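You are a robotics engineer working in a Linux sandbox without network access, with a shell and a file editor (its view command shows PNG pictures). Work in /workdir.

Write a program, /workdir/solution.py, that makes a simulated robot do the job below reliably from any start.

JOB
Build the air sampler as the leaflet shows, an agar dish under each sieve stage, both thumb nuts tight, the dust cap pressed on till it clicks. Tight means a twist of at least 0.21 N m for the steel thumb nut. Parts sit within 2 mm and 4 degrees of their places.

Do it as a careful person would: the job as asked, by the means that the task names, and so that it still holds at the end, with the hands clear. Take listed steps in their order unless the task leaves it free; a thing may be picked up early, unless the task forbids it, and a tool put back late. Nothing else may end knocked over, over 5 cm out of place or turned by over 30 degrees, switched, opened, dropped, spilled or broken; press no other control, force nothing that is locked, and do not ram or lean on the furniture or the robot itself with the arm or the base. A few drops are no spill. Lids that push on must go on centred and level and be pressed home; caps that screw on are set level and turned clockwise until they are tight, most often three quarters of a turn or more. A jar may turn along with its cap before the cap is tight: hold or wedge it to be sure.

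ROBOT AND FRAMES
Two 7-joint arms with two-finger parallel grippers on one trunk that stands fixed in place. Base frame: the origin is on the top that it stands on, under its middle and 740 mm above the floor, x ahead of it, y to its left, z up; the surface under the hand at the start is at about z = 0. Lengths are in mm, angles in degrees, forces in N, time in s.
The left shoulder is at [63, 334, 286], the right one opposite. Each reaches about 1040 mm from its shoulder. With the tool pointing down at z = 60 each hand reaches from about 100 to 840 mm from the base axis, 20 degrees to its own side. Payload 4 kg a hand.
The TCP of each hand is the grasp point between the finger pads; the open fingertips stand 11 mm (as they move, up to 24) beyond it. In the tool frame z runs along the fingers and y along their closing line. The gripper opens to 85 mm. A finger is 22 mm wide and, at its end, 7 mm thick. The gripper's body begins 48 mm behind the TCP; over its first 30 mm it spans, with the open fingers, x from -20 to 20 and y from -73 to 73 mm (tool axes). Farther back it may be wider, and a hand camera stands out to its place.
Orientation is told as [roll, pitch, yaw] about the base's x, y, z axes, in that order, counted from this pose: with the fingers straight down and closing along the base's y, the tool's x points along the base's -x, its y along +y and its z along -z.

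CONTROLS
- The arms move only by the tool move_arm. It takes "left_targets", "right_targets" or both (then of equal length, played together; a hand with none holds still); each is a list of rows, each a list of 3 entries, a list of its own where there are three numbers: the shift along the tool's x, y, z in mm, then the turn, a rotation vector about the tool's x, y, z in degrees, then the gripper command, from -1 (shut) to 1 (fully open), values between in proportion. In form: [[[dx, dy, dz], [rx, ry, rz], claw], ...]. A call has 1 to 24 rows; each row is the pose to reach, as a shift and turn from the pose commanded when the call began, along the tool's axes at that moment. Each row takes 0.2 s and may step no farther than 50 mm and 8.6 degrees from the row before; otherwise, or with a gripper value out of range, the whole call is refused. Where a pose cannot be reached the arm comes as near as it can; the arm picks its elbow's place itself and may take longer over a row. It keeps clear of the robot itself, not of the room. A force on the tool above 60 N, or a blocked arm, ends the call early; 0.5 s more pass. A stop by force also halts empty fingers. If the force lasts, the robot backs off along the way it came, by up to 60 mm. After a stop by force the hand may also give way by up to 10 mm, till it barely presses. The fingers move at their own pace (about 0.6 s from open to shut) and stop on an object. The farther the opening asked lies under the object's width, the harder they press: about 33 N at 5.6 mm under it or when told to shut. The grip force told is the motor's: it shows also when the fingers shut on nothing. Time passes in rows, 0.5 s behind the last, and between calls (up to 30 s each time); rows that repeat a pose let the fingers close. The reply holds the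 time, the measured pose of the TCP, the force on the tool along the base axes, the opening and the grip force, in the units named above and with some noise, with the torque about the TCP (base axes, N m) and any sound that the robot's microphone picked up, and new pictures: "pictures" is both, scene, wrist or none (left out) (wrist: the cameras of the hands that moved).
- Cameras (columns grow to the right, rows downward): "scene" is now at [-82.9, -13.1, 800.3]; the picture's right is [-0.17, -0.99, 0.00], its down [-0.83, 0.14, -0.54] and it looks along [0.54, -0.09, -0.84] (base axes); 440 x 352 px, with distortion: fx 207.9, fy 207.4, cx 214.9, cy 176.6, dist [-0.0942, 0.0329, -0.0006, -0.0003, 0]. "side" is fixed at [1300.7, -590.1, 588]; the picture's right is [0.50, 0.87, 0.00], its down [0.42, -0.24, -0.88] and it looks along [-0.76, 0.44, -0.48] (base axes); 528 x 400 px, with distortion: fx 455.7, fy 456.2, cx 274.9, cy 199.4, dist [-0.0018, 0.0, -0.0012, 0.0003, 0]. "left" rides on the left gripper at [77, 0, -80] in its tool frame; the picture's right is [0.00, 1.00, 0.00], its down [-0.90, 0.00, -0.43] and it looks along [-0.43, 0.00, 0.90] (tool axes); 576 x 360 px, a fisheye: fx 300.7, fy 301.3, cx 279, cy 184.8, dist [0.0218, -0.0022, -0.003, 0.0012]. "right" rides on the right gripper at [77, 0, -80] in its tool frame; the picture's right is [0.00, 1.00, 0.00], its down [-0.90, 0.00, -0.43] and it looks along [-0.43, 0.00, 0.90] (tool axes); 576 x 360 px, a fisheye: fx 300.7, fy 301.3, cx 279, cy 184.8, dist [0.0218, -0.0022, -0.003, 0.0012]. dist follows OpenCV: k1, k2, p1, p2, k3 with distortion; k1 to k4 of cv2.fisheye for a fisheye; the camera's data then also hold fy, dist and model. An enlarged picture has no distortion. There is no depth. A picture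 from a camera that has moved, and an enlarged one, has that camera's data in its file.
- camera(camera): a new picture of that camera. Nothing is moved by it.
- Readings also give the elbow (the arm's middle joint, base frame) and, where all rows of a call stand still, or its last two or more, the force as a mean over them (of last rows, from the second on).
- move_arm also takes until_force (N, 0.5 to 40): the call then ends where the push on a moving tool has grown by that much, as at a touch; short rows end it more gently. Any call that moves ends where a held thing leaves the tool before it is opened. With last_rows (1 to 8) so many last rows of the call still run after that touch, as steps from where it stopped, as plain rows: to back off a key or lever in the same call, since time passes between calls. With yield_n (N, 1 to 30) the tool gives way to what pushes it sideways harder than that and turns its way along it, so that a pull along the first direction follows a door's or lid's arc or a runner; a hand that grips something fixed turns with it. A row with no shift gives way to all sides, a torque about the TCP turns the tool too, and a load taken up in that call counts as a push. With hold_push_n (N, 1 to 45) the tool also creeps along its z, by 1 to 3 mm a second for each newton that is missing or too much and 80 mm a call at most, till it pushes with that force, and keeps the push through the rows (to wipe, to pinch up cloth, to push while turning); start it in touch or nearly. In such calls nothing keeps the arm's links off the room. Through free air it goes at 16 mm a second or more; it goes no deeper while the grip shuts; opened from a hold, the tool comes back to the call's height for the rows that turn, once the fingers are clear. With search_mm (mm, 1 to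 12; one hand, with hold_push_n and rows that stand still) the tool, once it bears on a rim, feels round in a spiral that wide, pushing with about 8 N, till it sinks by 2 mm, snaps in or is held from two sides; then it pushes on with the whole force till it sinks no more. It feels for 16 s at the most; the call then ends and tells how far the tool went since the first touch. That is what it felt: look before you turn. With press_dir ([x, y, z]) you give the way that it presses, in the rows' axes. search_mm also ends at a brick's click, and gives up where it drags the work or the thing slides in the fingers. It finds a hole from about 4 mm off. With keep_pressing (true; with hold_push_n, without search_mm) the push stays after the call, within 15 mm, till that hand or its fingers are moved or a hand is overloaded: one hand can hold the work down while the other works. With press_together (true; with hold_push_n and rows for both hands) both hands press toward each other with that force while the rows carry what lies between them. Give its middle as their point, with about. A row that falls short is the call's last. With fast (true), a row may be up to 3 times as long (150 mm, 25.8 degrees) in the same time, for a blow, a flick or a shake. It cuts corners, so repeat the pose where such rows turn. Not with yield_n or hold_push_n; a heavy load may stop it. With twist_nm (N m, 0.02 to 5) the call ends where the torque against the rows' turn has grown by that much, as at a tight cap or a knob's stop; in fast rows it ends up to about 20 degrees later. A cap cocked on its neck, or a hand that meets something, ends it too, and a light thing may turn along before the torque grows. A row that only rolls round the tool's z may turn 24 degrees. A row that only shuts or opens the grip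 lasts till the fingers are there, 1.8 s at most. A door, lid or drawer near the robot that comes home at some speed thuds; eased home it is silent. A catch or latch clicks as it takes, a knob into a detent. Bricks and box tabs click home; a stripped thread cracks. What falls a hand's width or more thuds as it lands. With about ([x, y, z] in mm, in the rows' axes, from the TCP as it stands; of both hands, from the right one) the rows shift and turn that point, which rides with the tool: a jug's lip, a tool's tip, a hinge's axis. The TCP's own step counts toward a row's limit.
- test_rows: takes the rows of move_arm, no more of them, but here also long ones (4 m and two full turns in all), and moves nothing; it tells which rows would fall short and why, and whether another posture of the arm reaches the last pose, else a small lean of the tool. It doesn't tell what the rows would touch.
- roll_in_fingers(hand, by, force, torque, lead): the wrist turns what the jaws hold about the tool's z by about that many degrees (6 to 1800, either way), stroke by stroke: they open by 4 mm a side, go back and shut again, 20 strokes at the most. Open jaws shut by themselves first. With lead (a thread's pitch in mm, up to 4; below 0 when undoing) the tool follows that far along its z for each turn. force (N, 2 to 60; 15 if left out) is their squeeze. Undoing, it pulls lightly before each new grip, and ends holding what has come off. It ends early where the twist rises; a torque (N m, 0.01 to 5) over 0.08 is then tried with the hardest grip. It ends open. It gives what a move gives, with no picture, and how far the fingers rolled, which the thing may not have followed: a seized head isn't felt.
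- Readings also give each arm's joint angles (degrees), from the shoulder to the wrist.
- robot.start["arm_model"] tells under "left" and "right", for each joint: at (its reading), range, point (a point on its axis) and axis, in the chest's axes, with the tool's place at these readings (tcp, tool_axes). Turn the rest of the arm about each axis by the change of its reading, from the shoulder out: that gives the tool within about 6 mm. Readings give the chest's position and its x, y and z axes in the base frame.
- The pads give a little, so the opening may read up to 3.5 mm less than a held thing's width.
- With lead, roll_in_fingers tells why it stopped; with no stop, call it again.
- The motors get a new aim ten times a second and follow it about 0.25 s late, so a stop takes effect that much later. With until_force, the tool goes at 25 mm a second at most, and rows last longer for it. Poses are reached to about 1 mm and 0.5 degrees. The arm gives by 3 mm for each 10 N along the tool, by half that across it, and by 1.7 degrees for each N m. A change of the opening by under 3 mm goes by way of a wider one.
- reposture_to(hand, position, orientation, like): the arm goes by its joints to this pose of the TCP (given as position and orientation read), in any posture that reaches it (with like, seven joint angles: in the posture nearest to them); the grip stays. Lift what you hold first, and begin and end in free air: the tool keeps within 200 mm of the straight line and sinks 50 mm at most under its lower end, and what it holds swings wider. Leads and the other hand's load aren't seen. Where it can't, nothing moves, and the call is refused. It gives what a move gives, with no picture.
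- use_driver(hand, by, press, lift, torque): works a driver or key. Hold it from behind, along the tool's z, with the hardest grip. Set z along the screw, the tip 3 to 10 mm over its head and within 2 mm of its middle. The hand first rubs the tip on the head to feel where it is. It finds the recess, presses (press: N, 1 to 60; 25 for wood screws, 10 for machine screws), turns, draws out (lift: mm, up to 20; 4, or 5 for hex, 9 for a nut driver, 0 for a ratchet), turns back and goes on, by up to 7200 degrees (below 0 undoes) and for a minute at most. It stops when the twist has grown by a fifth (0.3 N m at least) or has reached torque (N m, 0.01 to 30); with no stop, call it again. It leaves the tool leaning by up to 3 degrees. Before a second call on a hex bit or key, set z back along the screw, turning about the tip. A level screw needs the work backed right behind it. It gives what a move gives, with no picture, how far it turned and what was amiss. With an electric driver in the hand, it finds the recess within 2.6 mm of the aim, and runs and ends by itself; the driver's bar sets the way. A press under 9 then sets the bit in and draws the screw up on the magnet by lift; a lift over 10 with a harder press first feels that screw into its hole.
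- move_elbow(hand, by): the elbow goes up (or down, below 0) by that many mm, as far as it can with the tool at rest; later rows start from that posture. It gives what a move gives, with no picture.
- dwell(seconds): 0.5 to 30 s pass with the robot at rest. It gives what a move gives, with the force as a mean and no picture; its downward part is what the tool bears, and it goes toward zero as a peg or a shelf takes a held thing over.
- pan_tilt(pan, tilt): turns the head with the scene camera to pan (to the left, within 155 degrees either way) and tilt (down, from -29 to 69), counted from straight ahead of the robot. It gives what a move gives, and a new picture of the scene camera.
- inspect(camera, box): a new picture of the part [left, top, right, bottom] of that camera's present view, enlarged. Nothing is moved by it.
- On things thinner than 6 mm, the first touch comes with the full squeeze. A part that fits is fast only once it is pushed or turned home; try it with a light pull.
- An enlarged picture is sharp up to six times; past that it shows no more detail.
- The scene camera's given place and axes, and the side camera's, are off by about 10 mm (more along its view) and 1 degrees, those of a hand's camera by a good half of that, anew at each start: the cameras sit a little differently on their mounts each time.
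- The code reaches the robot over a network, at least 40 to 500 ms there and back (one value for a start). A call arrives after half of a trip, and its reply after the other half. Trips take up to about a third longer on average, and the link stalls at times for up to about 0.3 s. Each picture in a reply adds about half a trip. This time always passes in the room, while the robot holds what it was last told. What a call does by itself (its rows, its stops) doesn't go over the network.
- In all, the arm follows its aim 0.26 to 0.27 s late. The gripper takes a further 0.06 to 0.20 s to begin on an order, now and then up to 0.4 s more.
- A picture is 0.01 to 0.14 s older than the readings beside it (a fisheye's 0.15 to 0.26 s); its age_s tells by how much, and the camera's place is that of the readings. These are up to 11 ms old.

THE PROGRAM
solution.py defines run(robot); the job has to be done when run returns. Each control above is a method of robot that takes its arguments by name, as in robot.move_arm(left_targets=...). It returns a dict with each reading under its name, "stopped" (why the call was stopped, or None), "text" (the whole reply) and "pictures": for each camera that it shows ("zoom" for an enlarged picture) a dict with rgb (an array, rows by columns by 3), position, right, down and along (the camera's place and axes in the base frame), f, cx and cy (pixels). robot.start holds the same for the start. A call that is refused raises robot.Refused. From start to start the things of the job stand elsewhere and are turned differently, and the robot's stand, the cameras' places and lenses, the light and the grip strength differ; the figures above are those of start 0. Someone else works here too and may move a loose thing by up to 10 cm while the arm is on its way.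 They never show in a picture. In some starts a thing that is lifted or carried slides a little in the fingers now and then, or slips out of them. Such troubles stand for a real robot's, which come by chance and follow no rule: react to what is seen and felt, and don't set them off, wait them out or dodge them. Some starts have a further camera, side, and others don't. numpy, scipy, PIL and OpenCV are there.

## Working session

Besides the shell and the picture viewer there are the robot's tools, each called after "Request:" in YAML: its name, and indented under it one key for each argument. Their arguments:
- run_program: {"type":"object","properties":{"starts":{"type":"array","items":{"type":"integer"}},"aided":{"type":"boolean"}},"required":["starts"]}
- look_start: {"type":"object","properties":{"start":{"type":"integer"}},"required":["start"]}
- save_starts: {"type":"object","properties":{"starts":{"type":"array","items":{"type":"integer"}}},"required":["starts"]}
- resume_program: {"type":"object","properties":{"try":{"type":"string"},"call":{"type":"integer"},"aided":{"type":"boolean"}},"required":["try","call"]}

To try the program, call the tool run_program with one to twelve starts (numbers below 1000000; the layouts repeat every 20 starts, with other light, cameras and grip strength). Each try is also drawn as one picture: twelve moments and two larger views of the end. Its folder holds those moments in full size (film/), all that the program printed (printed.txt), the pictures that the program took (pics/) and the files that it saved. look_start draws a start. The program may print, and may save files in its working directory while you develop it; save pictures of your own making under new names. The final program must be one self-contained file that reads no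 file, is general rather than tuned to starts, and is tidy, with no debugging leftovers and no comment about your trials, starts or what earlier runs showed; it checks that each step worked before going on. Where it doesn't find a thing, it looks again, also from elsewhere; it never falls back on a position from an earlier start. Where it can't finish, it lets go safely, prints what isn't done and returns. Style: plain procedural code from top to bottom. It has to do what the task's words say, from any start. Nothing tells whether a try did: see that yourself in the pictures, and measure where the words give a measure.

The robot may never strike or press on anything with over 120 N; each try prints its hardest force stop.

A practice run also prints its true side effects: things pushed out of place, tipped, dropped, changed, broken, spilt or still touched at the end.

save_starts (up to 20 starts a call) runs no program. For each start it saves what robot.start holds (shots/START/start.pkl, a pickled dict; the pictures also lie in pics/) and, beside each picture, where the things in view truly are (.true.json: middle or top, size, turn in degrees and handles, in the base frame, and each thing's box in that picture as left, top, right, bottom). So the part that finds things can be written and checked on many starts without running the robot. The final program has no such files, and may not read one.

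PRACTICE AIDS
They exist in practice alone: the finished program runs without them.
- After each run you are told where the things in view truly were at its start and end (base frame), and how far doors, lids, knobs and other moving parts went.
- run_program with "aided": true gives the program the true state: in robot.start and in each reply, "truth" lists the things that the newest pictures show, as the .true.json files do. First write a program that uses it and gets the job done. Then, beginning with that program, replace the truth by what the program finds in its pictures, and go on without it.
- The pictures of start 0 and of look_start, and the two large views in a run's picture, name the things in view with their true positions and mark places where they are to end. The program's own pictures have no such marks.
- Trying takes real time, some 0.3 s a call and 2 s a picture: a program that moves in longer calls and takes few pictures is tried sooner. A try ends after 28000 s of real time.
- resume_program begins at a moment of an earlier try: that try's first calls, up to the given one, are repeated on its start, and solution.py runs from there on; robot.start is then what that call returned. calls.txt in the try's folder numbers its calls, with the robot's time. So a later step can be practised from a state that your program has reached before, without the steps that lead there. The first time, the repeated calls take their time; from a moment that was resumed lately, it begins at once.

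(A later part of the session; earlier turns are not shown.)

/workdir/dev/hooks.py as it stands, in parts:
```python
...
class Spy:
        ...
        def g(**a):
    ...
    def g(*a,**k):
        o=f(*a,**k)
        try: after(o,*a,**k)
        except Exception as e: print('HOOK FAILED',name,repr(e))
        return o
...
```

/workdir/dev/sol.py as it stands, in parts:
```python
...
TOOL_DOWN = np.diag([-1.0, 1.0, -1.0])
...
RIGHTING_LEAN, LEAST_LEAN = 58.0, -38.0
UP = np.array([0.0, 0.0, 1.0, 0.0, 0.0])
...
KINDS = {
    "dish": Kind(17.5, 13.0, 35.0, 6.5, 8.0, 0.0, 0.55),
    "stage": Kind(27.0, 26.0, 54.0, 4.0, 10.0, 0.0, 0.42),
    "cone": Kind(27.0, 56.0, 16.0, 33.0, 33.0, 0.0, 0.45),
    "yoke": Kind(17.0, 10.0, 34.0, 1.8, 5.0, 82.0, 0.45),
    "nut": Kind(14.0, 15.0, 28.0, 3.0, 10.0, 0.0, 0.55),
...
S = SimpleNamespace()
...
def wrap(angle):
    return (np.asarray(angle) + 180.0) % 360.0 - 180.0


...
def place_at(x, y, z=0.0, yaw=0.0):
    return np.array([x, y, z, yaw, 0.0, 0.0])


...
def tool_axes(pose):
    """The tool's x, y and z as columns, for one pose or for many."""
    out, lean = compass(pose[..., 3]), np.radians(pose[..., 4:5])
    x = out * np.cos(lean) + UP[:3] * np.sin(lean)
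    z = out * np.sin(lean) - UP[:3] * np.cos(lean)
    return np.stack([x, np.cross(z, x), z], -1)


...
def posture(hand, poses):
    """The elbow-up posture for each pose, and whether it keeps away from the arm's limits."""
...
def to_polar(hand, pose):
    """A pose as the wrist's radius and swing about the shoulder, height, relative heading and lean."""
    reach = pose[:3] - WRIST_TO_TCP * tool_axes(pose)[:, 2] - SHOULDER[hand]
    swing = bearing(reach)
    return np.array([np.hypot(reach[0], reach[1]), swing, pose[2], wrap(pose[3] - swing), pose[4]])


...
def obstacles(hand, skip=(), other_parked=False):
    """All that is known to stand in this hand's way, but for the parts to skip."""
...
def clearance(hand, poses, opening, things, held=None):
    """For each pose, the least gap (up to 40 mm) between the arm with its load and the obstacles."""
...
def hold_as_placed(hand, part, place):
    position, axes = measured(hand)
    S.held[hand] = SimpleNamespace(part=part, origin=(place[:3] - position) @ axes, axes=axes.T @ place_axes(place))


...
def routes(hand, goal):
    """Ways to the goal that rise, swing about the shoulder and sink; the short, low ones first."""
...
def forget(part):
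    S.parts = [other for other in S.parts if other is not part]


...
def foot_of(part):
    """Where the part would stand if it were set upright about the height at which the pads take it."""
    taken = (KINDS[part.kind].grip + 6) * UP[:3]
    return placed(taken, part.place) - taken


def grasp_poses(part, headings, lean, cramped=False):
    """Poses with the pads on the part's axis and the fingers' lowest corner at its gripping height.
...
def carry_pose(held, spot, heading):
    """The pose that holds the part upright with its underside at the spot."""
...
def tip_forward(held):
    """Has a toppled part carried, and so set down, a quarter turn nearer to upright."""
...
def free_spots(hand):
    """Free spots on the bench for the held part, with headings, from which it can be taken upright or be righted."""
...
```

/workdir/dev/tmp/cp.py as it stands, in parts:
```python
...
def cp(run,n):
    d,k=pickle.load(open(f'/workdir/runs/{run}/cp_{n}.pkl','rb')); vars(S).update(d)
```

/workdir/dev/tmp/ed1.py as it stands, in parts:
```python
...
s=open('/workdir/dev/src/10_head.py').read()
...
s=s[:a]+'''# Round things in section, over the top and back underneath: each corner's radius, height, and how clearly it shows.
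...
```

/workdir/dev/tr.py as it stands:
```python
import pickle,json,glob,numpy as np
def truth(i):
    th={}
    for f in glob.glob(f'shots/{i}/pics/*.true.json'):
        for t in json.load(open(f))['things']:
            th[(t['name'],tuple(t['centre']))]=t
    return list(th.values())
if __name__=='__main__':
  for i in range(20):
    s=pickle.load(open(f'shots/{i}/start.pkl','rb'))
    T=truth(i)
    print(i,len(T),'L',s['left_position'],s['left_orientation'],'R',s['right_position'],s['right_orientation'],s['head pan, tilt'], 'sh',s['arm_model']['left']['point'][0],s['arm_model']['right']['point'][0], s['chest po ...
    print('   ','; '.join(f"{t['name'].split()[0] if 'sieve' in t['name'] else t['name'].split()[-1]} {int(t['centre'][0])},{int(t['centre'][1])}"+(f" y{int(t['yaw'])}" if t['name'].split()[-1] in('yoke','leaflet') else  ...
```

```bash
cd /workdir/dev; cat src/60_handle.py
```

```text
# ---------------------------------------------------------------- picking up

def backed_off(poses, distance):
    return poses - distance * np.concatenate([tool_axes(poses)[..., 2], 0 * poses[..., :2]], -1)


def foot_of(part):
    """Where the part would stand if it were set upright about the height at which the pads take it."""
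    taken = (KINDS[part.kind].grip + 6) * UP[:3]
    return placed(taken, part.place) - taken


def grasp_poses(part, headings, lean, cramped=False):
    """Poses with the pads on the part's axis and the fingers' lowest corner at its gripping height.

    To right a part, the fingers also keep behind its far side, on which it is to be set down.
    """
    kind, side = KINDS[part.kind], -1 if lean < 0 else 1
    grip = kind.high_grip if cramped else kind.grip
    poses = np.c_[np.zeros((len(headings), 3)), headings, np.full(len(headings), lean)]
    axes = tool_axes(poses)
    ahead = -side * 11 * max(1 - abs(lean) / 45, 0) ** 2
    if lean == RIGHTING_LEAN:
        ahead = min(TOPPLED[part.kind].front - 2.5, 11) - 22 * np.cos(np.radians(lean))
    corner = foot_of(part) + grip * UP[:3] + ahead * compass(poses[:, 3])
    poses[:, :3] = corner + side * 11 * axes[..., 0] - fingertip(kind.width) * axes[..., 2]
    return poses


def grasps(hand, part, lean, skew=0, cramped=False):
    """Clear grasps of the part with this lean, the roomiest first.

    Skew turns the fingers off the yoke's length. A cramped grasp takes the part high up, with little room to spare.
    """
    kind, things = KINDS[part.kind], obstacles(hand, [part], other_parked=True)
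    headings = np.arange(0.0, 360, 5 if cramped else 10)
    if kind.half_length:
        headings = part.place[3] + np.unique([0] if lying(part.kind) else [skew, -skew, 180 + skew, 180 - skew])
    width = kind.width / np.cos(np.radians(skew)) + 22 * np.tan(np.radians(skew))
    found = []
    for pose in grasp_poses(part, headings, lean, cramped):
        way = np.array([backed_off(pose, distance) for distance in (0, 20, 45, 80, LOOK_BACK)] + [pose + 45 * UP])
        arm = posture(hand, way)
        if not arm.good.all():
            continue
        for spare in (8, 5) if cramped else (16, 8):
            gap = min(clearance(hand, way, width + spare, things).min(), clearance(hand, way[4:5], 85.0, things)[0])
            if gap > (0.5 if cramped else 4):
                found.append(SimpleNamespace(hand=hand, pose=pose, opening=width + spare, skew=skew, cramped=cramped,
                                             merit=min(gap, 25) + spare - 0.06 * arm.turned[0] * (not cramped)))
                break
    return sorted(found, key=lambda grasp: -grasp.merit)


def grasp_choices(part):
    """Grasps by preference: one that rights a toppled part, upright by the building hand, else leaning as little as may be."""
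    skews = (0, 15, 30, 42) if part.kind == "yoke" else (0,)
    options = list(product(HANDS, (0, 8, -8, 16, -16, 24, -24, 32, -32, 40, 48, 55), skews, (False, True)))
    if part.kind in TOPPLED and on_bench(part):
        options += [(hand, RIGHTING_LEAN, 0, False) for hand in HANDS]

    def effort(option):
        hand, lean, skew, cramped = option
        awkward = -20 if lean == RIGHTING_LEAN else abs(lean) + skew + 100 * cramped
        return awkward + (0 if hand == S.builder else 10 if outer_side_open(hand) else 200)

    for hand, lean, skew, cramped in sorted(options, key=effort):
        yield from grasps(hand, part, lean, skew, cramped)[:3]


def approach(part):
    """Brings a hand to where it looks down its fingers at the part, and gives the grasp."""
    for grasp in islice(grasp_choices(part), 9):
        if grasp.hand not in S.calibration:
            search(grasp.hand)
        use(grasp.hand)
        try:
            travel(grasp.hand, backed_off(grasp.pose, LOOK_BACK), 85.0)
            return grasp
        except Blocked:
            continue
    if doubtful(part):
        forget(part)
    raise Setback(f"the {part.name} cannot be reached")


def close_up(hand, kind, place):
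    size = KINDS[kind]
    return zoom(hand, place[:3] + size.height / 2 * UP[:3], max(size.radius, size.half_length, size.height / 2) + 14)


def locate(hand, part, reach):
    """Measures the part's place in a close picture. Tells whether it is within reach of where it was thought."""
    view, upturned = close_up(hand, part.kind, part.place), "upturned " + part.kind
    place = fit(view, part.kind, part.place, reach, turn=4.0 * (KINDS[part.kind].half_length > 0))
    score = support(view, part.kind, place)
    if upturned in kinds_sought() and name_by_looks(view, upturned, place):
        if support(view, upturned, fit(view, upturned, place, 2.5)) - KINDS[upturned].least > score - KINDS[part.kind].least:
            return False
    found = score > CLEAR_SUPPORT - 0.1 * (part.kind in TOPPLED)
    if found:
        part.place = place
    return found


def pick_up(part):
    """Takes the part off the bench and gives the grasp by which it is held."""
    grasp, kind = approach(part), KINDS[part.kind]
    hand, heading, lean = grasp.hand, grasp.pose[3], grasp.pose[4]
    if standing(part):
        take_stock(hand, part.place, 125)
    if not known(part):
        search_near(hand, part.place)
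        raise Setback(f"the {part.name} is not where it was")
    choices = [choice for choice in grasps(hand, part, lean, grasp.skew, grasp.cramped)
               if abs(wrap(choice.pose[3] - heading)) < 25]
    if not choices or KINDS[part.kind] is not kind:
        raise Setback(f"the {part.name} needs another grasp")
    grasp, yaw = choices[0], part.place[3]
    glide(hand, backed_off(grasp.pose, 34 if part.kind != "cone" else 40), grasp.opening)
    if not locate(hand, part, 6):
        lose_track(part)
        raise Setback(f"the {part.name} is not where it was")
    heading = grasp.pose[3] + (wrap(2 * (part.place[3] - yaw)) / 2 if kind.half_length else 0)
    pose = grasp_poses(part, [heading], lean, grasp.cramped)[0]
    settle(hand, backed_off(pose, kind.height - kind.grip + 6), 1.2)
    if feel_along(hand, pose, 7.0, 3.0):
        raise Setback(f"the fingers met something on the way to the {part.name}")
    width = set_fingers(hand, 0.0)[hand + "_gripper_width"]
    if not -4 < width - kind.width < (12 if grasp.skew else 2):
        raise Setback(f"the fingers closed to {width:.0f} mm on the {part.name}")
    hold_as_placed(hand, part, place_at(*foot_of(part), heading))
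    S.held[hand].origin[1] = 0.0
    forget(part)
    glide(hand, pose + 30 * UP, speed=12.0)
    return grasp


# ---------------------------------------------------------------- putting down

def look_at_load(hand):
    """Measures how the part sits between the fingers. It is taken to have slid or tipped only if that fits clearly better."""
    kind, expected = S.held[hand].part.kind, held_place(hand)
    view, turn = close_up(hand, kind, expected), 3.0 * (kind in OBLONGS)
    tip = tipping(kind, measured(hand)[1][:, 1])
    place = fit(view, kind, expected, 2.5, turn=turn)
    place = better_of(view, kind, place, fit(view, kind, expected - 2 * ALONG_Z, 6.0, 6.0, turn / 3))
    if support(view, kind, place) < CLEAR_SUPPORT + 0.1:
        place = better_of(view, kind, place, fit(view, kind, expected - 2 * ALONG_Z, 5.0, 6.0, tip=tip))
    hold_as_placed(hand, S.held[hand].part, place)


def better_of(view, kind, plain, other):
    return other if support(view, kind, other) > support(view, kind, plain) + 0.04 else plain


def carry_pose(held, spot, heading):
    """The pose that holds the part upright with its underside at the spot."""
    upright = held.axes[:, 2]
    lean = max(np.degrees(np.arctan2(upright[0], -upright[2])), LEAST_LEAN)
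    pose = np.r_[0.0, 0.0, 0.0, heading, lean if abs(lean) > 1.0 else 0.0]
    pose[:3] = spot[:3] - tool_axes(pose) @ held.origin
    return pose


def tip_forward(held):
    """Has a toppled part carried, and so set down, a quarter turn nearer to upright."""
    lie = TOPPLED[held.part.kind]
    held.part.kind, held.origin, held.axes = lie.righted, held.origin + held.axes @ lie.origin, held.axes @ lie.axes
    if lie.righted in TOPPLED:
        held.axes = held.axes @ TOPPLED[lie.righted].axes.T
        held.origin = held.origin - held.axes @ TOPPLED[lie.righted].origin


def release(hand, z):
    """Lets go of the part, which stands at this height, and lifts the fingers off it."""
    part, place = S.held[hand].part, held_place(hand)
    part.place, S.held[hand] = place_at(*place[:2], z, place[3]), None
    S.parts.append(part)
    set_fingers(hand, S.reading[hand + "_gripper_width"] + 14)
    glide(hand, S.aim[hand] + 38 * UP, speed=15.0)


def free_spots(hand):
    """Free spots on the bench for the held part, with headings, from which it can be taken upright or be righted."""
    held, things = S.held[hand], obstacles(hand)
    kind, opening = KINDS[held.part.kind], S.reading[hand + "_gripper_width"] + 14
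    takers, lean = ({S.builder, hand}, RIGHTING_LEAN) if held.part.kind in TOPPLED else ({S.builder}, 0)
    spots = lattice((-100, -600, 0), (900, 600, 0), 25)[:, :3]
    spots = spots[Delaunay(np.array(S.bench)).find_simplex(spots[:, :2]) >= 0]
    room = distances(spots + 5 * UP[:3], things).min(1) - max(kind.radius, kind.half_length)
    costs = (0.15 * np.abs(np.linalg.norm(spots - SHOULDER[S.builder] * [1, 1, 0], axis=1) - 430)
             + 0.03 * np.linalg.norm(spots - S.aim[hand][:3], axis=1) - np.minimum(room, 55))
    offered = []
    for spot in spots[np.argsort(costs)][room[np.argsort(costs)] > 8][:150]:
        if any(np.linalg.norm(spot - other) < 60 for other in offered):
            continue
        for turn in (0, 30, -30, 60, -60, 90, -90):
            pose = carry_pose(held, spot, bearing(spot - SHOULDER[hand]) + turn)
            way = np.array([pose, pose + 60 * UP])
            there = SimpleNamespace(kind=held.part.kind, place=place_at(*spot, pose[3]))
            if (posture(hand, way).good.all() and clearance(hand, way, opening, things, held).min() > 10
                    and any(grasps(taker, there, lean) for taker in takers)):
                offered.append(spot)
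                yield spot, pose[3]
                break


def set_aside(hand):
    """Puts the held part down on a free piece of bench or, with no way to one, on what is right below it."""
    for spot, heading in islice(free_spots(hand), 5):
        try:
            travel(hand, carry_pose(S.held[hand], spot + 16 * UP[:3], heading))
        except Blocked:
            continue
        feel_along(hand, carry_pose(S.held[hand], spot - 8 * UP[:3], heading), 3.0, 2.0)
        release(hand, 0.0)
        return
    part = S.held[hand].part
    feel_along(hand, S.aim[hand] - (held_place(hand)[2] + 8) * UP, 3.0, 2.0)
    release(hand, held_place(hand)[2])
    lose_track(part)
    raise Setback(f"there is no free spot for the {part.name}")
```

```bash
cd /workdir/dev; cat src/70_build.py src/90_run.py; cat build.sh hooks.py t_5.py t_11.py tmp/cp.py tmp/edit.py ev.sh
```

```text
# ---------------------------------------------------------------- building

def building_headings(hand):
    """The headings in which the hand fits down between the tie rods, the easiest first."""
    headings = S.base[3] + np.array([40.0, -40.0, 140.0, -140.0])
    arms = [posture(hand, np.array([np.r_[S.base[:2], z, heading, 0] for z in (50, 150, 250)])) for heading in headings]
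    return [headings[i] for i in np.argsort([arm.turned[0] for arm in arms]) if arms[i].good.all()]


def fitted(kind):
    return [part for part in S.parts if part.fitted and part.kind == kind]


def seat_for(kind):
    """Where the next part of this kind belongs, how far above that it first meets something, and the hand's heading."""
    hand, stages = S.builder, fitted("stage")
    below = stages[-1].place if stages else S.base
    heading = building_headings(hand)[0]
    if kind in ("dish", "stage", "cone"):
        centre = below[:2] + np.clip(S.base[:2] - below[:2], -0.5, 0.5)
        return np.r_[centre, SEAT_Z + STAGE_PITCH * len(stages)], 5.0 if kind == "dish" else 13.0, heading
    cone = fitted("cone")[0]
    along = min((S.base[3], S.base[3] + 180), key=lambda turn: posture(hand, np.r_[S.base[:2], 190, turn, 0]).turned)
    if kind == "yoke":
        return np.r_[(cone.place[:2] + S.base[:2]) / 2, COLLAR_Z], 26.0, along
    if kind == "nut":
        rod = rod_places()[len(fitted("nut"))]
        return np.r_[rod[:2], NUT_Z], 9.0, bearing(rod - SHOULDER[hand]) + 100
    return np.r_[cone.place[:2], cone.place[2] + KINDS["cone"].height - 12], 12.0, heading


def in_place(part):
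    """Whether the part sits level in its place; a nut or the cap need only rest there, to be turned or pressed home."""
    if part.kind in TOPPLED:
        return False
    kind, (seat, entry, heading) = KINDS[part.kind], seat_for(part.kind)
    above = part.place[2] - seat[2] - (entry if part.kind in ("nut", "cap") else 0)
    askew = abs(wrap(2 * (part.place[3] - heading))) / 2 if kind.half_length else 0
    return (np.linalg.norm(part.place[:2] - seat[:2]) < 2.5 and part.place[2] > seat[2] - 2.5 and above < 1.5
            and askew < 4 and kind.radius * np.radians(np.hypot(*part.place[4:])) < 1.3)


def ease_off(hand):
    """Takes the push off what the hand bears on: the arm gives by 0.3 mm for each newton."""
    take_aim_from_reading(hand)
    for _ in range(3):
        push = S.reading[hand + "_contact_force"][2]
        if abs(push) > 3.0:
            follow(hand, [S.aim[hand] + 0.3 * push * UP] * 2)
            take_aim_from_reading(hand)


def line_up(hand, seat, entry, heading):
    """Holds the part just over where it first meets something, and gives the pose that has it on its seat."""
    look_at_load(hand)
    pose = carry_pose(S.held[hand], seat, heading)
    settle(hand, pose + (entry + 2.5) * UP)
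    return pose


def lower_onto(hand, seat, pose):
    """Lowers the held part onto its seat, feeling round for it if need be. Tells whether it got there.

    The yoke may bind on the studs while it is held, and slides home once it is let go.
    """
    push = np.clip(0.4 * S.reading[hand + "_gripper_force"], 5.0, 9.0)
    feel_along(hand, pose - 6 * UP, push, 1.0)
    bound = S.held[hand].part.kind == "yoke"
    if held_place(hand)[2] - seat[2] > (4.0 if bound else 1.3):
        follow(hand, [S.aim[hand]] * 4, hold_push_n=push, search_mm=4.0)
    home = held_place(hand)[2] - seat[2] < (8.0 if bound else 1.3)
    ease_off(hand)
    return home


def turned_clockwise(pose, angles):
    return pose - np.asarray(angles, float)[..., None] * [0.0, 0.0, 0.0, 1.0, 0.0]


def start_thread(hand, seat, pose):
    """Sets the held nut on its stud and turns it under a light push. Tells whether it then holds against a pull."""
    if not feel_along(hand, pose + 3 * UP, 4.0, 0.7):
        return False
    for half in np.split(turned_clockwise(S.aim[hand], np.linspace(7.5, 210, 28)), 2):
        if follow(hand, half, hold_push_n=4.0, twist_nm=0.15)["stopped"]:
            break
    ease_off(hand)
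    holds = feel_along(hand, S.aim[hand] + 11 * UP, 4.0, 0.5)
    ease_off(hand)
    return holds


def press_on(hand, seat, pose):
    """Presses the held cap onto the inlet, no harder than the grip bears. Tells whether it went down on it."""
    S.clicked = False
    feel_along(hand, pose - 9 * UP, 17.0, 1.2)
    home = held_place(hand)[2] - seat[2] < 1.5
    ease_off(hand)
    return home


def put_in_place(hand):
    """Fits the held part, lets go of it, and looks whether it sits where it should."""
    part = S.held[hand].part
    seat, entry, heading = seat_for(part.kind)
    fit_on = {"nut": start_thread, "cap": press_on}.get(part.kind, lower_onto)
    for _ in range(3):
        travel(hand, carry_pose(S.held[hand], seat + (entry + 12) * UP[:3], heading))
        if fit_on(hand, seat, line_up(hand, seat, entry, heading)):
            break
        glide(hand, S.aim[hand] + (seat[2] + entry + 12 - held_place(hand)[2]) * UP, speed=8.0)
    else:
        raise Setback(f"the {part.name} does not go into its place")
    if part.kind == "nut":
        release(hand, held_place(hand)[2])
    else:
        release(hand, seat[2])
        if not (locate(hand, part, 4) and in_place(part)):
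            lose_track(part)
            raise Setback(f"the {part.name} is not in its place")
    part.fitted = True


def choose(name):
    """The loose part of this name to take next: a surely seen one near the base that has given no trouble."""
    if name not in [part.name for part in loose_parts()]:
        search_everywhere(name)
    parts = [part for part in loose_parts() if part.name == name]
    if not parts:
        raise Hopeless(f"no {name} is to be seen")
    return min(parts, key=lambda part: np.linalg.norm(part.place[:2] - S.base[:2]) + 200 * part.failures
               + 600 * doubtful(part) + 5000 * standing(part))


def fetch_and_fit(name):
    """Takes a part to its place. One that is toppled, or that the building hand cannot take squarely, is first put right."""
    part = choose(name)
    part.failures += 1
    if in_place(part):
        part.fitted = True
        return
    for _ in range(7):
        level = standing(part)
        grasp = pick_up(part)
        if level and grasp.hand == S.builder and grasp.pose[4] == 0 and not grasp.cramped:
            put_in_place(grasp.hand)
            return
        if grasp.pose[4] == RIGHTING_LEAN:
            tip_forward(S.held[grasp.hand])
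        set_aside(grasp.hand)
    raise Setback(f"the {name} cannot be taken upright")


def press_top(hand, part, force):
    """Presses on a fitted part with the shut fingers, and notes how high it stands."""
    reach = KINDS[part.kind].height + fingertip(0.0)
    top = np.r_[part.place[:2], part.place[2] + reach, bearing(part.place[:3] - SHOULDER[hand]), 0.0]
    travel(hand, top + 20 * UP)
    set_fingers(hand, 0.0)
    if not feel_along(hand, top - 18 * UP, force, 1.2):
        raise Setback(f"the {part.name} is not where it was fitted")
    ease_off(hand)
    part.place[2] = measured(hand)[0][2] - reach
    glide(hand, S.aim[hand] + 25 * UP, speed=10.0)


def tighten(hand, pose):
    """Turns the nut between the fingers on in small steps, and gives the greatest twist that it bore."""
    twist = 0.0
    for angle in np.arange(3.0, 61, 3):
        twist = max(twist, follow(hand, [turned_clockwise(pose, angle)] * 2)[hand + "_torque"][2])
        if twist > FIRM_TWIST:
            break
    return twist


def screw_home(index):
    """Runs a nut down its stud stroke by stroke, tightens it, and feels whether it sits on the yoke.

    Fingers that slip on the knurl before the twist is firm still take the nut a little farther with each stroke.
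    """
    hand, nut, rod = S.builder, fitted("nut")[index], rod_places()[index]
    low = SimpleNamespace(kind="nut", place=place_at(*rod[:2], NUT_Z + 1.5))
    pose, opening = grasp_poses(low, [bearing(rod - SHOULDER[hand]) + 75], 0)[0], KINDS["nut"].width + 11
    travel(hand, pose + 30 * UP, opening)
    settle(hand, pose + 22 * UP, 0.8)
    if feel_along(hand, pose, 7.0, 3.0):
        raise Setback("the fingers met something on the way to the nut")
    twists, seated = [0.0], nut.place[2] < NUT_Z + 1.5
    for stroke in range(30):
        glide(hand, pose)
        if abs(set_fingers(hand, 0.0)[hand + "_gripper_width"] - KINDS["nut"].width) > 4:
            raise Setback("the nut is not between the fingers")
        if seated:
            twists.append(tighten(hand, pose))
            seated = twists[-1] > SEATED_TWIST
        else:
            reply = follow(hand, turned_clockwise(pose, np.linspace(0, 150, 21)), twist_nm=SEATED_TWIST)
            seated = bool(reply["stopped"]) or stroke > 14
        set_fingers(hand, opening)
        if max(twists) > FIRM_TWIST or sum(twist > TIGHT_TWIST for twist in twists) >= 5:
            break
    glide(hand, S.aim[hand] + 32 * UP, speed=12.0)
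    press_top(hand, nut, 3.0)
    if max(twists) <= TIGHT_TWIST or nut.place[2] > NUT_Z + 1.5:
        raise Setback("the nut is not tight on the yoke")


def press_home():
    """Presses harder on the cap if it has not clicked yet."""
    if not S.clicked:
        press_top(S.builder, fitted("cap")[0], 35.0)
    if not S.clicked:
        raise Setback("the cap has not clicked")


# ---------------------------------------------------------------- recovering

def withdraw(hand):
    """Frees the hand from whatever its fingers stand round or on."""
    take_aim_from_reading(hand)
    if clearance(hand, S.aim[hand][None], 85.0, obstacles(hand))[0] < 15:
        if S.held[hand] is None:
            set_fingers(hand, max(S.opening[hand], S.reading[hand + "_gripper_width"] + 10))
        glide(hand, backed_off(S.aim[hand], 45), speed=10.0)


def recover():
    """After a setback: frees the hands, puts down what they hold, and finds what has fallen."""
    for hand in HANDS:
        withdraw(hand)
        if S.held[hand] is not None:
            set_aside(hand)
    if S.stray is not None:
        find_stray()


def persist(step, *arguments, attempts=8):
    """Carries out a step, starting afresh after each setback."""
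    for attempt in range(attempts):
        try:
            if attempt:
                recover()
            return step(*arguments)
        except (Setback, S.robot.Refused) as setback:
            print(setback)
    raise Hopeless("too many setbacks")


# ---------------------------------------------------------------- the job

def begin(robot):
    S.robot, S.reading = robot, dict(robot.start)
    S.lens = robot.start["pictures"]
    S.aim, S.aim_axes, S.rests, S.opening = {}, {}, {}, {hand: 85.0 for hand in HANDS}
    S.held, S.stray, S.fallen, S.clicked = {hand: None for hand in HANDS}, None, [], False
    S.mount, S.calibration = {camera: np.zeros(7) for camera in (*HANDS, "scene")}, {}
    S.base, S.leaflet, S.parts, S.bench = None, None, [], [(0.0, 0.0)]
    for hand in HANDS:
        take_aim_from_reading(hand)


def raise_arms():
    for hand in HANDS:
        reposture(hand, rest_pose(hand))


def choose_builder():
    able = [hand for hand in HANDS if building_headings(hand)]
    if not able:
        raise Setback("neither hand reaches the base")
    S.builder = min(able, key=lambda hand: abs(np.linalg.norm(S.base[:2] - SHOULDER[hand][:2]) - 430)
                    + 300 * (not outer_side_open(hand)))
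    S.bench += [S.base[:2], S.leaflet[:2]]


def prepare():
    """Finds the leaflet, the base and the parts, and calibrates the building hand's camera."""
    for step in (raise_arms, find_leaflet, find_base, choose_builder):
        persist(step, attempts=2)
    for step in (use, calibrate, calibrate_close_up, look_closer_at_leaflet):
        persist(step, S.builder, attempts=3)
    search_everywhere()


def clear_hands():
    recover()
    for hand in HANDS:
        park(hand)


def run(robot):
    begin(robot)
    work = [(f"fit the {name}", fetch_and_fit, name) for name in STEPS[:-1]]
    work += [(f"tighten nut {index + 1}", screw_home, index) for index in (0, 1, 0)]
    work += [("fit the cap", fetch_and_fit, "cap"), ("press the cap till it clicks", press_home)]
    try:
        prepare()
        while work:
            persist(*work[0][1:])
            work.pop(0)
    except Hopeless as reason:
        print(f"Not done ({reason}):", ", ".join(step[0] for step in work))
    try:
        persist(clear_hands, attempts=3)
    except Hopeless:
        print("Not done: park the hands")
#!/bin/bash
cd /workdir; cat dev/src/*.py > dev/sol.py; cat dev/sol.py ${1:+dev/hooks.py dev/$1} > solution.py; python3 -m py_compile solution.py && wc -l dev/sol.py; python3 -m pyflakes dev/sol.py 2>/dev/null


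# ---- development hooks
import pickle,time,traceback,functools,os
np.set_printoptions(suppress=True,linewidth=220,precision=2)
LOG=[]; CALLS=[]; cv2.setNumThreads(1)
class Spy:
    def __init__(s,r): s.r=r; s.start=r.start; s.Refused=r.Refused; s.n=0; s.truth=[]; s.drop_in=None
    def __getattr__(s,k):
        f=getattr(s.r,k)
        def g(**a):
            cut=False
            if k=='move_arm' and s.drop_in is not None:
                key=[x for x in a if 'targets' in x][0]; rows=a[key]
                if s.drop_in<len(rows):
                    rows=(rows+[rows[-1]]*5)[:min(24,s.drop_in+5)]; a[key]=[[r[0],r[1],min(1,r[2]+.45) if i>=s.drop_in else r[2]] for i,r in enumerate(rows)]; cut=True; s.drop_in=None
                else: s.drop_in-=len(rows)
            o=f(**a); s.n+=1
            if cut: o['stopped']='EMULATED: the held thing left the tool'
            CALLS.append((s.n,k,a,{x:y for x,y in o.items() if x not in('pictures','text','truth')}))
            if o.get('truth'): s.truth=o['truth']; watch(s)
            if k in('roll_in_fingers','move_elbow','dwell') or o.get('stopped') or any(x in a for x in('until_force','hold_push_n','twist_nm')) or o.get('heard'):
                h=a.get('hand') or ('left' if 'left_targets' in a else 'right')
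                extra={x:y for x,y in o.items() if not x.startswith(('left','right','chest','head','stopped')) and x not in('pictures','text','truth','time_s','stopped')}
                print(f"   #{s.n} t{o.get('time_s')} {k}",{x:y for x,y in a.items() if 'targets' not in x},'stop:',(o.get('stopped') or '')[:75],'p',o.get(h+'_position'),'F',o.get(h+'_contact_force'),'T',o.get(h+'_torque'),'w',o.get(h+'_gripper_width'),extra or '')
            return o
        return g
SEEN={}
def watch(s):
    if not hasattr(S,'held'): return
    for t in s.truth:
        c=np.array(t['centre']); L=SEEN.setdefault(t['name'],[]); many=5 if 'dish' in t['name'] else 2 if 'nut' in t['name'] else 1
        if any(np.linalg.norm(c-a)<2.5 and abs(t.get('tilt',0)-b)<4 for a,b in L): continue
        if any(S.held[h] is not None and np.linalg.norm(measured(h)[0]-c)<60 for h in HANDS): continue
        near_base=S.base is not None and np.linalg.norm(c[:2]-S.base[:2])<70 and t.get('tilt',0)<3
        mine=any(np.linalg.norm(p.place[:2]-c[:2])<6 for p in S.parts) and t.get('tilt',0)<3
        rest=abs(c[2]-t["size"][2]/2)<1.6 or t.get("tilt",0)>5
        if len(L)>=many and not mine and rest: print(f'   #{s.n} TRUTH NEW',t['name'],t['centre'],'tilt',t.get('tilt'))
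        L.append((c,t.get('tilt',0)))
def true_near(kind,p):
    T=[t for t in S.robot.truth if upright_kind(kind) in t['name']]
    if not T: return None
    t=min(T,key=lambda t:np.linalg.norm(np.array(t['centre'])-p[:3])); return np.r_[np.array(t['centre'])-[0,0,KINDS[kind].height/2]-p[:3],wrap(2*(t['yaw']-p[3]))/2 if kind=='yoke' else t.get('tilt',0)]
def hook(name,after):
    f=globals()[name]
    @functools.wraps(f)
    def g(*a,**k):
        o=f(*a,**k)
        try: after(o,*a,**k)
        except Exception as e: print('HOOK FAILED',name,repr(e))
        return o
    globals()[name]=g
def say(*a): print(f"#{S.robot.n} t{S.reading['time_s']:.0f}",*a)
def _zoom(o,hand,target,radius):
    o.n=S.robot.n; LAST[0]=o
    LOG.append(dict(n=o.n,view={k:(cv2.imencode('.png',v.astype('u1'))[1] if k=='rgb' else v) for k,v in vars(o).items()},target=np.array(target),radius=radius,mount=S.mount[hand].copy(),base=None if S.base is None else S.base.copy(),why=traceback.extract_stack()[-3].name,truth=S.robot.truth))
LAST=[None]
hook('zoom',_zoom)
hook('find_leaflet',lambda o:say('leaflet',S.leaflet[[0,1,3]]))
hook('look_closer_at_leaflet',lambda o,h:say('leaflet',S.leaflet[[0,1,3]]))
hook('find_base',lambda o:say('base',S.base[:4]))
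hook('calibrate',lambda o,h:say('calib',h,len(S.calibration[h]),S.mount[h],S.base[:4]))
hook('calibrate_close_up',lambda o,h:say('calib2',h,len(S.calibration[h]),S.mount[h],S.base[:4]))
hook('take_stock',lambda o,h,c,r:say('stock',h,c[:2].round(),r,len(S.parts),'missing',missing() if r>130 else ''))
hook('approach',lambda o,p:say('APPROACH',p.name,p.kind*(p.kind in TOPPLED),o.hand,o.pose.round(),'open',round(o.opening),'skew',o.skew,'CRAMPED'*o.cramped,'merit',round(o.merit,1)))
def _loc(o,h,p,r):
    LOG[-1].update(kind=p.kind,place=p.place.copy(),ok=o); say('locate',p.name,o,p.place[:4],'sup',round(support(LAST[0],p.kind,p.place),2),'true-',true_near(p.kind,p.place))
hook('locate',_loc)
def _load(o,h):
    hd=S.held[h]; pl=held_place(h); LOG[-1].update(kind=hd.part.kind,place=pl); say('load',hd.origin,'up',np.degrees(hd.axes[:2,2]),'sup',round(support(LAST[0],hd.part.kind,pl),2),'true-',true_near(hd.part.kind,pl))
hook('look_at_load',_load)
hook('pick_up',lambda o,p:say('picked',S.held[o.hand].origin,'w',S.reading[o.hand+'_gripper_width'],'f',S.reading[o.hand+'_gripper_force']))
hook('settle',lambda o,h,p,*a:say('settle err',np.r_[(measured_pose(h)-p)[:3],wrap((measured_pose(h)-p)[3:])]))
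hook('start_thread',lambda o,h,seat,*a:say('thread',o,'off',(held_place(h)[:3]-seat)))
hook('press_on',lambda o,h,seat,*a:say('pressed',o,S.clicked,'off',(held_place(h)[:3]-seat)))
hook('press_top',lambda o,h,p,f:say('top',p.name,p.place[:3],'clicked',S.clicked))
hook('fetch_and_fit',lambda o,n:checkpoint(n))
hook('prepare',lambda o:checkpoint('prepared'))
_recover=recover
def recover():
    if S.base is not None: checkpoint('RECOVER')
    _recover()
hook('lower_onto',lambda o,h,seat,*a:say('lowered',o,'off',(held_place(h)[:3]-seat),'seat',seat))
def checkpoint(tag):
    d={k:v for k,v in vars(S).items() if k!='robot'}
    d['calibration']={h:[] for h in d['calibration']}
    pickle.dump((d,S.robot.n),open(f'cp_{S.robot.n}.pkl','wb')); say('CHECKPOINT',tag)
def restore(robot,run,n):
    d,k=pickle.load(open(f'/workdir/runs/{run}/cp_{n}.pkl','rb')); S.fallen=[]; vars(S).update(d); S.robot=Spy(robot); S.robot.n=k; note(robot.start); [take_aim_from_reading(h) for h in HANDS]
def dump():
    import resource
    pickle.dump(LOG,open('log.pkl','wb')); pickle.dump(CALLS,open('calls.pkl','wb')); print('cpu',round(time.process_time()),'rss',resource.getrusage(resource.RUSAGE_SELF).ru_maxrss//1024,' '*2000)
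def _fallen(o,views,part,kind):
    say('FALLEN',part.name,'guess',part.place[:3].round(),kind,'found',o.place,'score',round(o.score,2),'margin',round(o.margin,2),'true-',None if o.place is None else true_near(kind,o.place))
hook('fallen_in',_fallen)
hook('tighten',lambda o,h,p:say('TIGHTEN',round(o,2),'turned',wrap(p[3]-S.aim[h][3]).round(),'grip',S.reading[h+'_gripper_force'],'el',np.linalg.norm(posture(h,p).elbow-S.reading[h+'_elbow']).round()))
hook('reposture',lambda o,h,p:S.base is not None and say('UNFLIP',h,p.round(),S.reading[h+'_joint angles']))
_tighten=tighten
def tighten(h,p):
    o=_tighten(h,p); S.robot.camera(camera=h); t=[t for t in S.robot.truth if 'nut' in t['name'] and np.linalg.norm(np.array(t['centre'][:2])-p[:2])<10]
    say('nutyaw',t and t[0]['yaw']); return o
hook('tip_forward',lambda o,h:say('TIP',h.part.kind,h.origin))
hook('release',lambda o,h,z:S.parts[-1].place[2]<1 and say('RELEASED',S.parts[-1].kind,S.parts[-1].place[:4],S.aim[h].round()))
_run=run
def run(robot):
    try: _run(Spy(robot))
    except Exception: traceback.print_exc(file=__import__('sys').stdout)
    say('END'); dump()
def truth_of(part):
    S.robot.camera(camera='scene'); T=[t for t in S.robot.truth if upright_kind(part.kind) in t['name']]
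    t=min(T,key=lambda t:np.linalg.norm(np.array(t['centre'])-part.place[:3])) if T else None
    return t and (t['centre'],t.get('tilt'))
def topple(name,turns):
    global locate
    part=choose(name); real=part.kind; seeing=locate
    approach(part); take_stock(min(HANDS,key=lambda h:np.linalg.norm(S.aim[h][:3]-part.place[:3])),part.place,125)
    part.kind='upturned '+('stage' if real=='cone' else real); locate=lambda *a:True
    try:
        for _ in range(6):
            grasp=pick_up(part)
            if grasp.pose[4]==RIGHTING_LEAN: tip_forward(S.held[grasp.hand]); turns-=1
            set_aside(grasp.hand)
            if not turns: break
    finally: locate=seeing; part.kind=real
    say('TOPPLED',name,truth_of(part)); lose_track(part); return part
def stand_up(part):
    if not known(part): part=choose(part.name)
    for _ in range(7):
        level=standing(part); grasp=pick_up(part)
        if grasp.pose[4]==RIGHTING_LEAN: tip_forward(S.held[grasp.hand])
        set_aside(grasp.hand)
        if level: say('STANDS',part.name,truth_of(part)); return
def run(robot):
    try:
        begin(Spy(robot)); prepare()
        for name,turns in (('nut',2),('blue',2),('cap',2),('dish',2),('cone',1),('cap',1),('nut',1)):
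            try:
                part=topple(name,turns); recover(); persist(stand_up,part,attempts=3)
            except (Setback,Hopeless) as e: print('FAILED',name,e); recover()
    except Exception: traceback.print_exc(file=__import__('sys').stdout)
    say('END'); dump()
import sys; sys.path.insert(0,'/workdir/dev')
from ov import *
def cp(run,n):
    d,k=pickle.load(open(f'/workdir/runs/{run}/cp_{n}.pkl','rb')); vars(S).update(d)
def sub(f,a,b,n=1):
    f='/workdir/dev/src/'+f; s=open(f).read(); assert s.count(a)>=1,(f,a); open(f,'w').write(s.replace(a,b,n))

H,G,M,V,K,N,B,R=[n+'.py' for n in('10_head','20_geom','30_move','40_see','50_stock','60_handle','70_build','90_run')]
#!/bin/bash
# only the unusual events of runs
for d in "$@"; do echo "== $(basename $d)"; grep -v -E "TRUTH NEW.*[0-9][0-9]\.0\] tilt [01]$|settle err|stock |move_elbow|APPROACH|picked|CHECKPOINT|calib|leaflet \[|base \[|locate [a-z]+ True|lowered True|load \[|^ +#[0-9]+ t[0-9.]+ (move_arm \{'(until_force|hold_push_n': 4)|roll_in)|thread True|pressed True True|top nut" $d/printed.txt | sed -E 's/ +/ /g; s/\[ /[/g; s/ \]/]/g' | cut -c1-${W:-170} | uniq -c | sed -E 's/^ +1 //' | head -${N:-14}; done
```

```bash
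cd /workdir/dev; ls ../runs/030_start82 | head -50; grep -n -E "free spot|CHECKPOINT|TIP|APPROACH|RELEASED|TOPPLED|STANDS|FAILED" ../runs/030_start82/printed.txt | cut -c1-170 | head -80; cat ov.py | head -40; cat tmp/q11.py
```

```text
calls.pkl
calls.txt
cp_104.pkl
cp_127.pkl
cp_149.pkl
cp_174.pkl
cp_237.pkl
cp_254.pkl
cp_39.pkl
cp_51.pkl
cp_83.pkl
film
film.png
log.pkl
pics
printed.txt
solution.py
12:#39 t128 CHECKPOINT prepared
13:#40 t136 APPROACH nut  right [ 650. -355.   27.    0.    0.] open 44 skew 0  merit 40.9
16:#43 t147 APPROACH nut upturned nut right [ 644. -368.   24.   70.   58.] open 44 skew 0  merit 15.1
20:#48 t156 TIP lying nut [-0.71  0.   34.71]
22:FAILED nut there is no free spot for the nut
23:#51 t170 CHECKPOINT RECOVER
28:#62 t205 APPROACH blue  right [ 298. -211.   24.   30.    0.] open 70 skew 0  merit 40.8
30:#64 t212 APPROACH blue upturned stage right [ 298. -212.   25.   30.    0.] open 69 skew 0  merit 40.8
35:#73 t234 RELEASED upturned stage [350.43   0.28   0.    49.  ] [350.  -0.  64.  49.   0.]
37:#75 t242 APPROACH blue upturned stage right [362.  -4.  25. 160.  58.] open 69 skew 0  merit 23.4
41:#80 t251 TIP lying stage [12.6  -0.09 37.9 ]
43:FAILED blue there is no free spot for the blue
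44:#83 t267 CHECKPOINT RECOVER
48:#94 t308 APPROACH cap  right [ 700. -358.   27.    0.    0.] open 40 skew 0  merit 40.8
50:#96 t316 APPROACH cap upturned cap right [ 683. -358.   25.    0.   58.] open 40 skew 0  merit 20.4
54:#101 t325 TIP lying cap [ 1.81 -0.07 33.19]
56:FAILED cap there is no free spot for the cap
57:#104 t342 CHECKPOINT RECOVER
62:#115 t382 APPROACH dish  right [ 526. -276.   30.  260.    0.] open 51 skew 0  merit 31.4
65:#119 t399 APPROACH dish upturned dish right [ 530. -289.   24.  110.   58.] open 51 skew 0  merit 14.7
69:#124 t408 TIP lying dish [ 2.82  0.   36.22]
72:FAILED dish there is no free spot for the dish
73:#127 t426 CHECKPOINT RECOVER
78:#138 t458 APPROACH cone  right [ 697. -193.   57.   30.    0.] open 32 skew 0  merit 39.9
81:#141 t469 APPROACH cone upturned stage right [ 696. -206.   25.   90.   58.] open 61 skew 0  merit 5.8
85:#146 t478 TIP lying stage [12.46 -0.04 37.94]
87:FAILED cone there is no free spot for the cone
88:#149 t494 CHECKPOINT RECOVER
91:#159 t534 APPROACH cap  right [ 701. -357.   27.    0.    0.] open 40 skew 0  merit 40.9
94:#162 t547 APPROACH cap upturned cap right [ 684. -357.   25.    0.   58.] open 40 skew 0  merit 21.7
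98:#167 t556 TIP lying cap [ 2.26 -0.01 33.15]
104:#173 t587 RELEASED lying cap [ 674.87 -275.33    0.     65.09] [ 681. -261.   66.   65.  -32.]
105:#174 t587 TOPPLED cap ([674.0, -276.0, 11.0], 90)
106:#174 t587 CHECKPOINT RECOVER
111:#189 t638 APPROACH cap lying cap right [ 674. -276.   27.  245.    0.] open 40 skew 0  merit 25.1
119:#199 t667 RELEASED lying cap [ 725.82 -325.      0.      0.06] [ 725. -325.   63.    0.    0.]
120:#200 t671 APPROACH cap lying cap right [ 705. -325.   25.    0.   58.] open 40 skew 0  merit 27.3
125:#206 t681 TIP cap [ 4.61  0.05 31.87]
127:#211 t695 RELEASED cap [423.49 -74.98   0.    34.94] [435. -67.  66.  35. -32.]
128:#212 t699 APPROACH cap  right [423. -75.  27.  40.   0.] open 40 skew 0  merit 40.7
135:#223 t722 RELEASED cap [425.22 -74.98   0.    35.1 ] [425. -75.  65.  35.  -0.]
136:#224 t722 STANDS cap ([424.0, -76.0, 8.0], 0)
137:#225 t728 APPROACH nut  right [ 649. -353.   27.    0.    0.] open 44 skew 0  merit 40.9
139:#227 t737 APPROACH nut upturned nut right [ 650. -369.   24.   90.   58.] open 44 skew 0  merit 25.6
143:#232 t746 TIP lying nut [-1.59 -0.03 34.63]
146:#236 t763 RELEASED lying nut [ 648.99 -349.88    0.     58.21] [ 660. -334.   66.   58.  -32.]
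147:#237 t763 TOPPLED nut ([650.0, -348.0, 14.0], 90)
148:#237 t763 CHECKPOINT RECOVER
152:#247 t799 APPROACH nut lying nut right [ 653. -347.   27.  238.    0.] open 44 skew 0  merit 33.3
159:#254 t814 CHECKPOINT RECOVER
169:#271 t891 APPROACH nut  right [ 791. -255.   28.   10.    8.] open 44 skew 0  merit 40.7
176:#282 t920 RELEASED nut [251.01  26.     0.    61.9 ] [251.  26.  65.  62.   8.]
177:#283 t920 STANDS nut ([251.0, 26.0, 8.0], 0)
import sys,os,pickle,time,glob; os.chdir('/workdir'); sys.path[:0]=['/workdir/dev']
from sol import *
import sol
np.set_printoptions(suppress=True,linewidth=200,precision=2)
S.mount={c:np.zeros(7) for c in('left','right','scene')}
def load(run):
    L=pickle.load(open(glob.glob(f'/workdir/runs/{run}/log.pkl')[0],'rb'))
    for l in L:
        l['v']=SimpleNamespace(**l['view']); l['v'].rgb=(cv2.imdecode(l['v'].rgb,1) if l['v'].rgb.ndim<3 else l['v'].rgb).astype('f')
    return L
def draw(v,items,size=576,tag=''):
    k=size/v.rgb.shape[1]; im=cv2.resize(v.rgb[:,:,::-1].astype('u1'),None,fx=k,fy=k,interpolation=cv2.INTER_CUBIC if k>1 else cv2.INTER_AREA)
    for kind,place in items:
        px=outline_in(v,kind,place).pixels
        for p in px[::2]: cv2.circle(im,tuple(int(a) for a in ((p+.5)*k-.5)*16),12,(255,0,255),-1,cv2.LINE_AA,4)
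    cv2.putText(im,tag,(3,14),0,0.5,(0,0,255),1); return im
def sheet(ims,cols):
    h=max(i.shape[0] for i in ims); w=max(i.shape[1] for i in ims); M=np.zeros((h*-(-len(ims)//cols),w*cols,3),'u1')
    for k,im in enumerate(ims): M[k//cols*h:k//cols*h+im.shape[0],k%cols*w:k%cols*w+im.shape[1]]=im
    if os.path.exists('/workdir/dev/a.png'): os.remove('/workdir/dev/a.png')
    cv2.imwrite('/workdir/dev/a.png',M)
def old_views(run='004_start0'):
    V={}
    for l in pickle.load(open(f'/workdir/runs/{run}/log.pkl','rb')):
        k=l.get('pic')
        if k is None: continue
        u,_,w=np.linalg.svd(np.array([k['right'],k['down'],k['along']]).T)
        V[l['tag']]=SimpleNamespace(camera='right',rgb=np.asarray(k['rgb']).astype('f'),f=k['f'],position=np.array(k['position']),axes=u@w,middle=np.array([k['cx'],k['cy']]),tool=l['pose'],opening=85.)
    return V
if os.path.exists('/workdir/dev/a.png'): os.remove('/workdir/dev/a.png')
from tr import truth
def centre_on(v,z):
    d=v.axes@np.r_[(np.array(v.rgb.shape[1::-1])/2-v.middle)/v.f,1]; return v.position+d*(z-v.position[2])/d[2]
from cp import *
cp('018_start58',334); hand='right'; print({h:S.aim[h].round() for h in HANDS}, rest_pose('left'))
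spots=list(islice(free_spots(hand),8)); print([(s[:2],round(h)) for s,h in spots])
goal=carry_pose(S.held[hand],spots[0][0]+16*UP[:3],spots[0][1])
things,held=obstacles(hand),S.held[hand]; ends=np.array([S.aim[hand],goal]); eg=clearance(hand,ends,28,things,held); print(eg,to_polar(hand,ends[0]),to_polar(hand,goal))
R=[]
for path in routes(hand,goal):
    fe=np.linalg.norm(path[:,None,:2]-ends[:,:2],axis=2); tu=np.abs(wrap(path[:,None,3]-ends[:,3])); w=np.minimum(22,(eg-3+0.1*fe+0.2*tu).min(1))
    ok=posture(hand,path).passable; g=clearance(hand,path,28,things,held); i=(g-w).argmin()
    each=[clearance(hand,path[i][None],28,t[None],held)[0] for t in things]
    R.append(((g-w).min(),ok.all(),path[i].round(),g[i].round(),things[np.argmin(each)][[0,1,5,6,7]].round(),path[~ok][:1].round()))
R.sort(key=lambda r:-r[0]); print(len(R),sum(r[1] for r in R))
for r in R[:4]+[r for r in R if r[1]][:4]: print(r)
```

```bash
cd /workdir/dev; cat > tmp/v1.py <<'E'
from cp import *
import sys
def setup(n,name,kind,pose):
    cp('030_start82',n); hand='right'; S.fallen=[]
    part=min([p for p in S.parts if p.name==name],key=lambda p:np.linalg.norm(p.place[:2]-pose[:2])); part.kind=kind
    pose=grasp_poses(part,[pose[3]],RIGHTING_LEAN)[0]
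    S.aim[hand]=pose; S.aim_axes[hand]=tool_axes(pose)
    def setr():
        S.reading[hand+'_position']=S.aim[hand][:3]; S.reading[hand+'_orientation']=Rotation.from_matrix(tool_axes(S.aim[hand])@TOOL_DOWN).as_euler('xyz',degrees=True)
    setr(); hold_as_placed(hand,part,place_at(*foot_of(part),pose[3])); forget(part); S.aim[hand]=pose+30*UP; setr()
    S.reading[hand+'_gripper_width']=KINDS[kind].width; tip_forward(S.held[hand]); return hand
if __name__=='__main__':
  for a in [(39,'nut','upturned nut',np.array([644,-368,24,70,58.])),(83,'cap','upturned cap',np.array([683,-358,24,0,58.])),(104,'dish','upturned dish',np.array([530,-289,24,110,58.]))]:
    hand=setup(*a); t=time.time()
    print(a, 'polar',to_polar(hand,S.aim[hand]))
    spots=list(islice(free_spots(hand),8)); print([(s[:2],round(h)) for s,h in spots],time.time()-t)
    for sp in spots[:2]:
        goal=carry_pose(S.held[hand],sp[0]+16*UP[:3],sp[1]); w0=S.reading[hand+'_gripper_width']
        things,held=obstacles(hand),S.held[hand]; ends=np.array([S.aim[hand],goal]); eg=clearance(hand,ends,w0,things,held); print(eg,to_polar(hand,goal))
        R=[]
        for path in routes(hand,goal):
            fe=np.linalg.norm(path[:,None,:2]-ends[:,:2],axis=2); tu=np.abs(wrap(path[:,None,3]-ends[:,3])); w=np.minimum(22,(eg-3+0.1*fe+0.2*tu).min(1))
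            ok=posture(hand,path).passable; g=clearance(hand,path,w0,things,held); i=(g-w).argmin()
            each=[clearance(hand,path[i][None],w0,t[None],held)[0] for t in things]
            R.append(((g-w).min().round(),ok.all(),path[i].round(),g[i].round(),things[np.argmin(each)][[0,1,5,6,7]].round(),path[~ok][:1].round()))
        R.sort(key=lambda r:-r[0]); print(len(R),sum(r[1] for r in R))
        for r in R[:2]+[r for r in R if r[1]][:2]: print('  ',r)
E
cd tmp; python3 v1.py
```

```text
(39, 'nut', 'upturned nut', array([ 644., -368.,   24.,   70.,   58.])) polar [571.48 -29.96  54.49  99.96  58.  ]
[] 6.200334787368774
(83, 'cap', 'upturned cap', array([ 683., -358.,   24.,    0.,   58.])) polar [361.68  -4.47  54.63   4.47  58.  ]
[] 6.2513439655303955
(104, 'dish', 'upturned dish', array([ 530., -289.,   24.,  110.,   58.])) polar [596.85 -20.18  54.14 130.18  58.  ]
[] 7.1184399127960205
```

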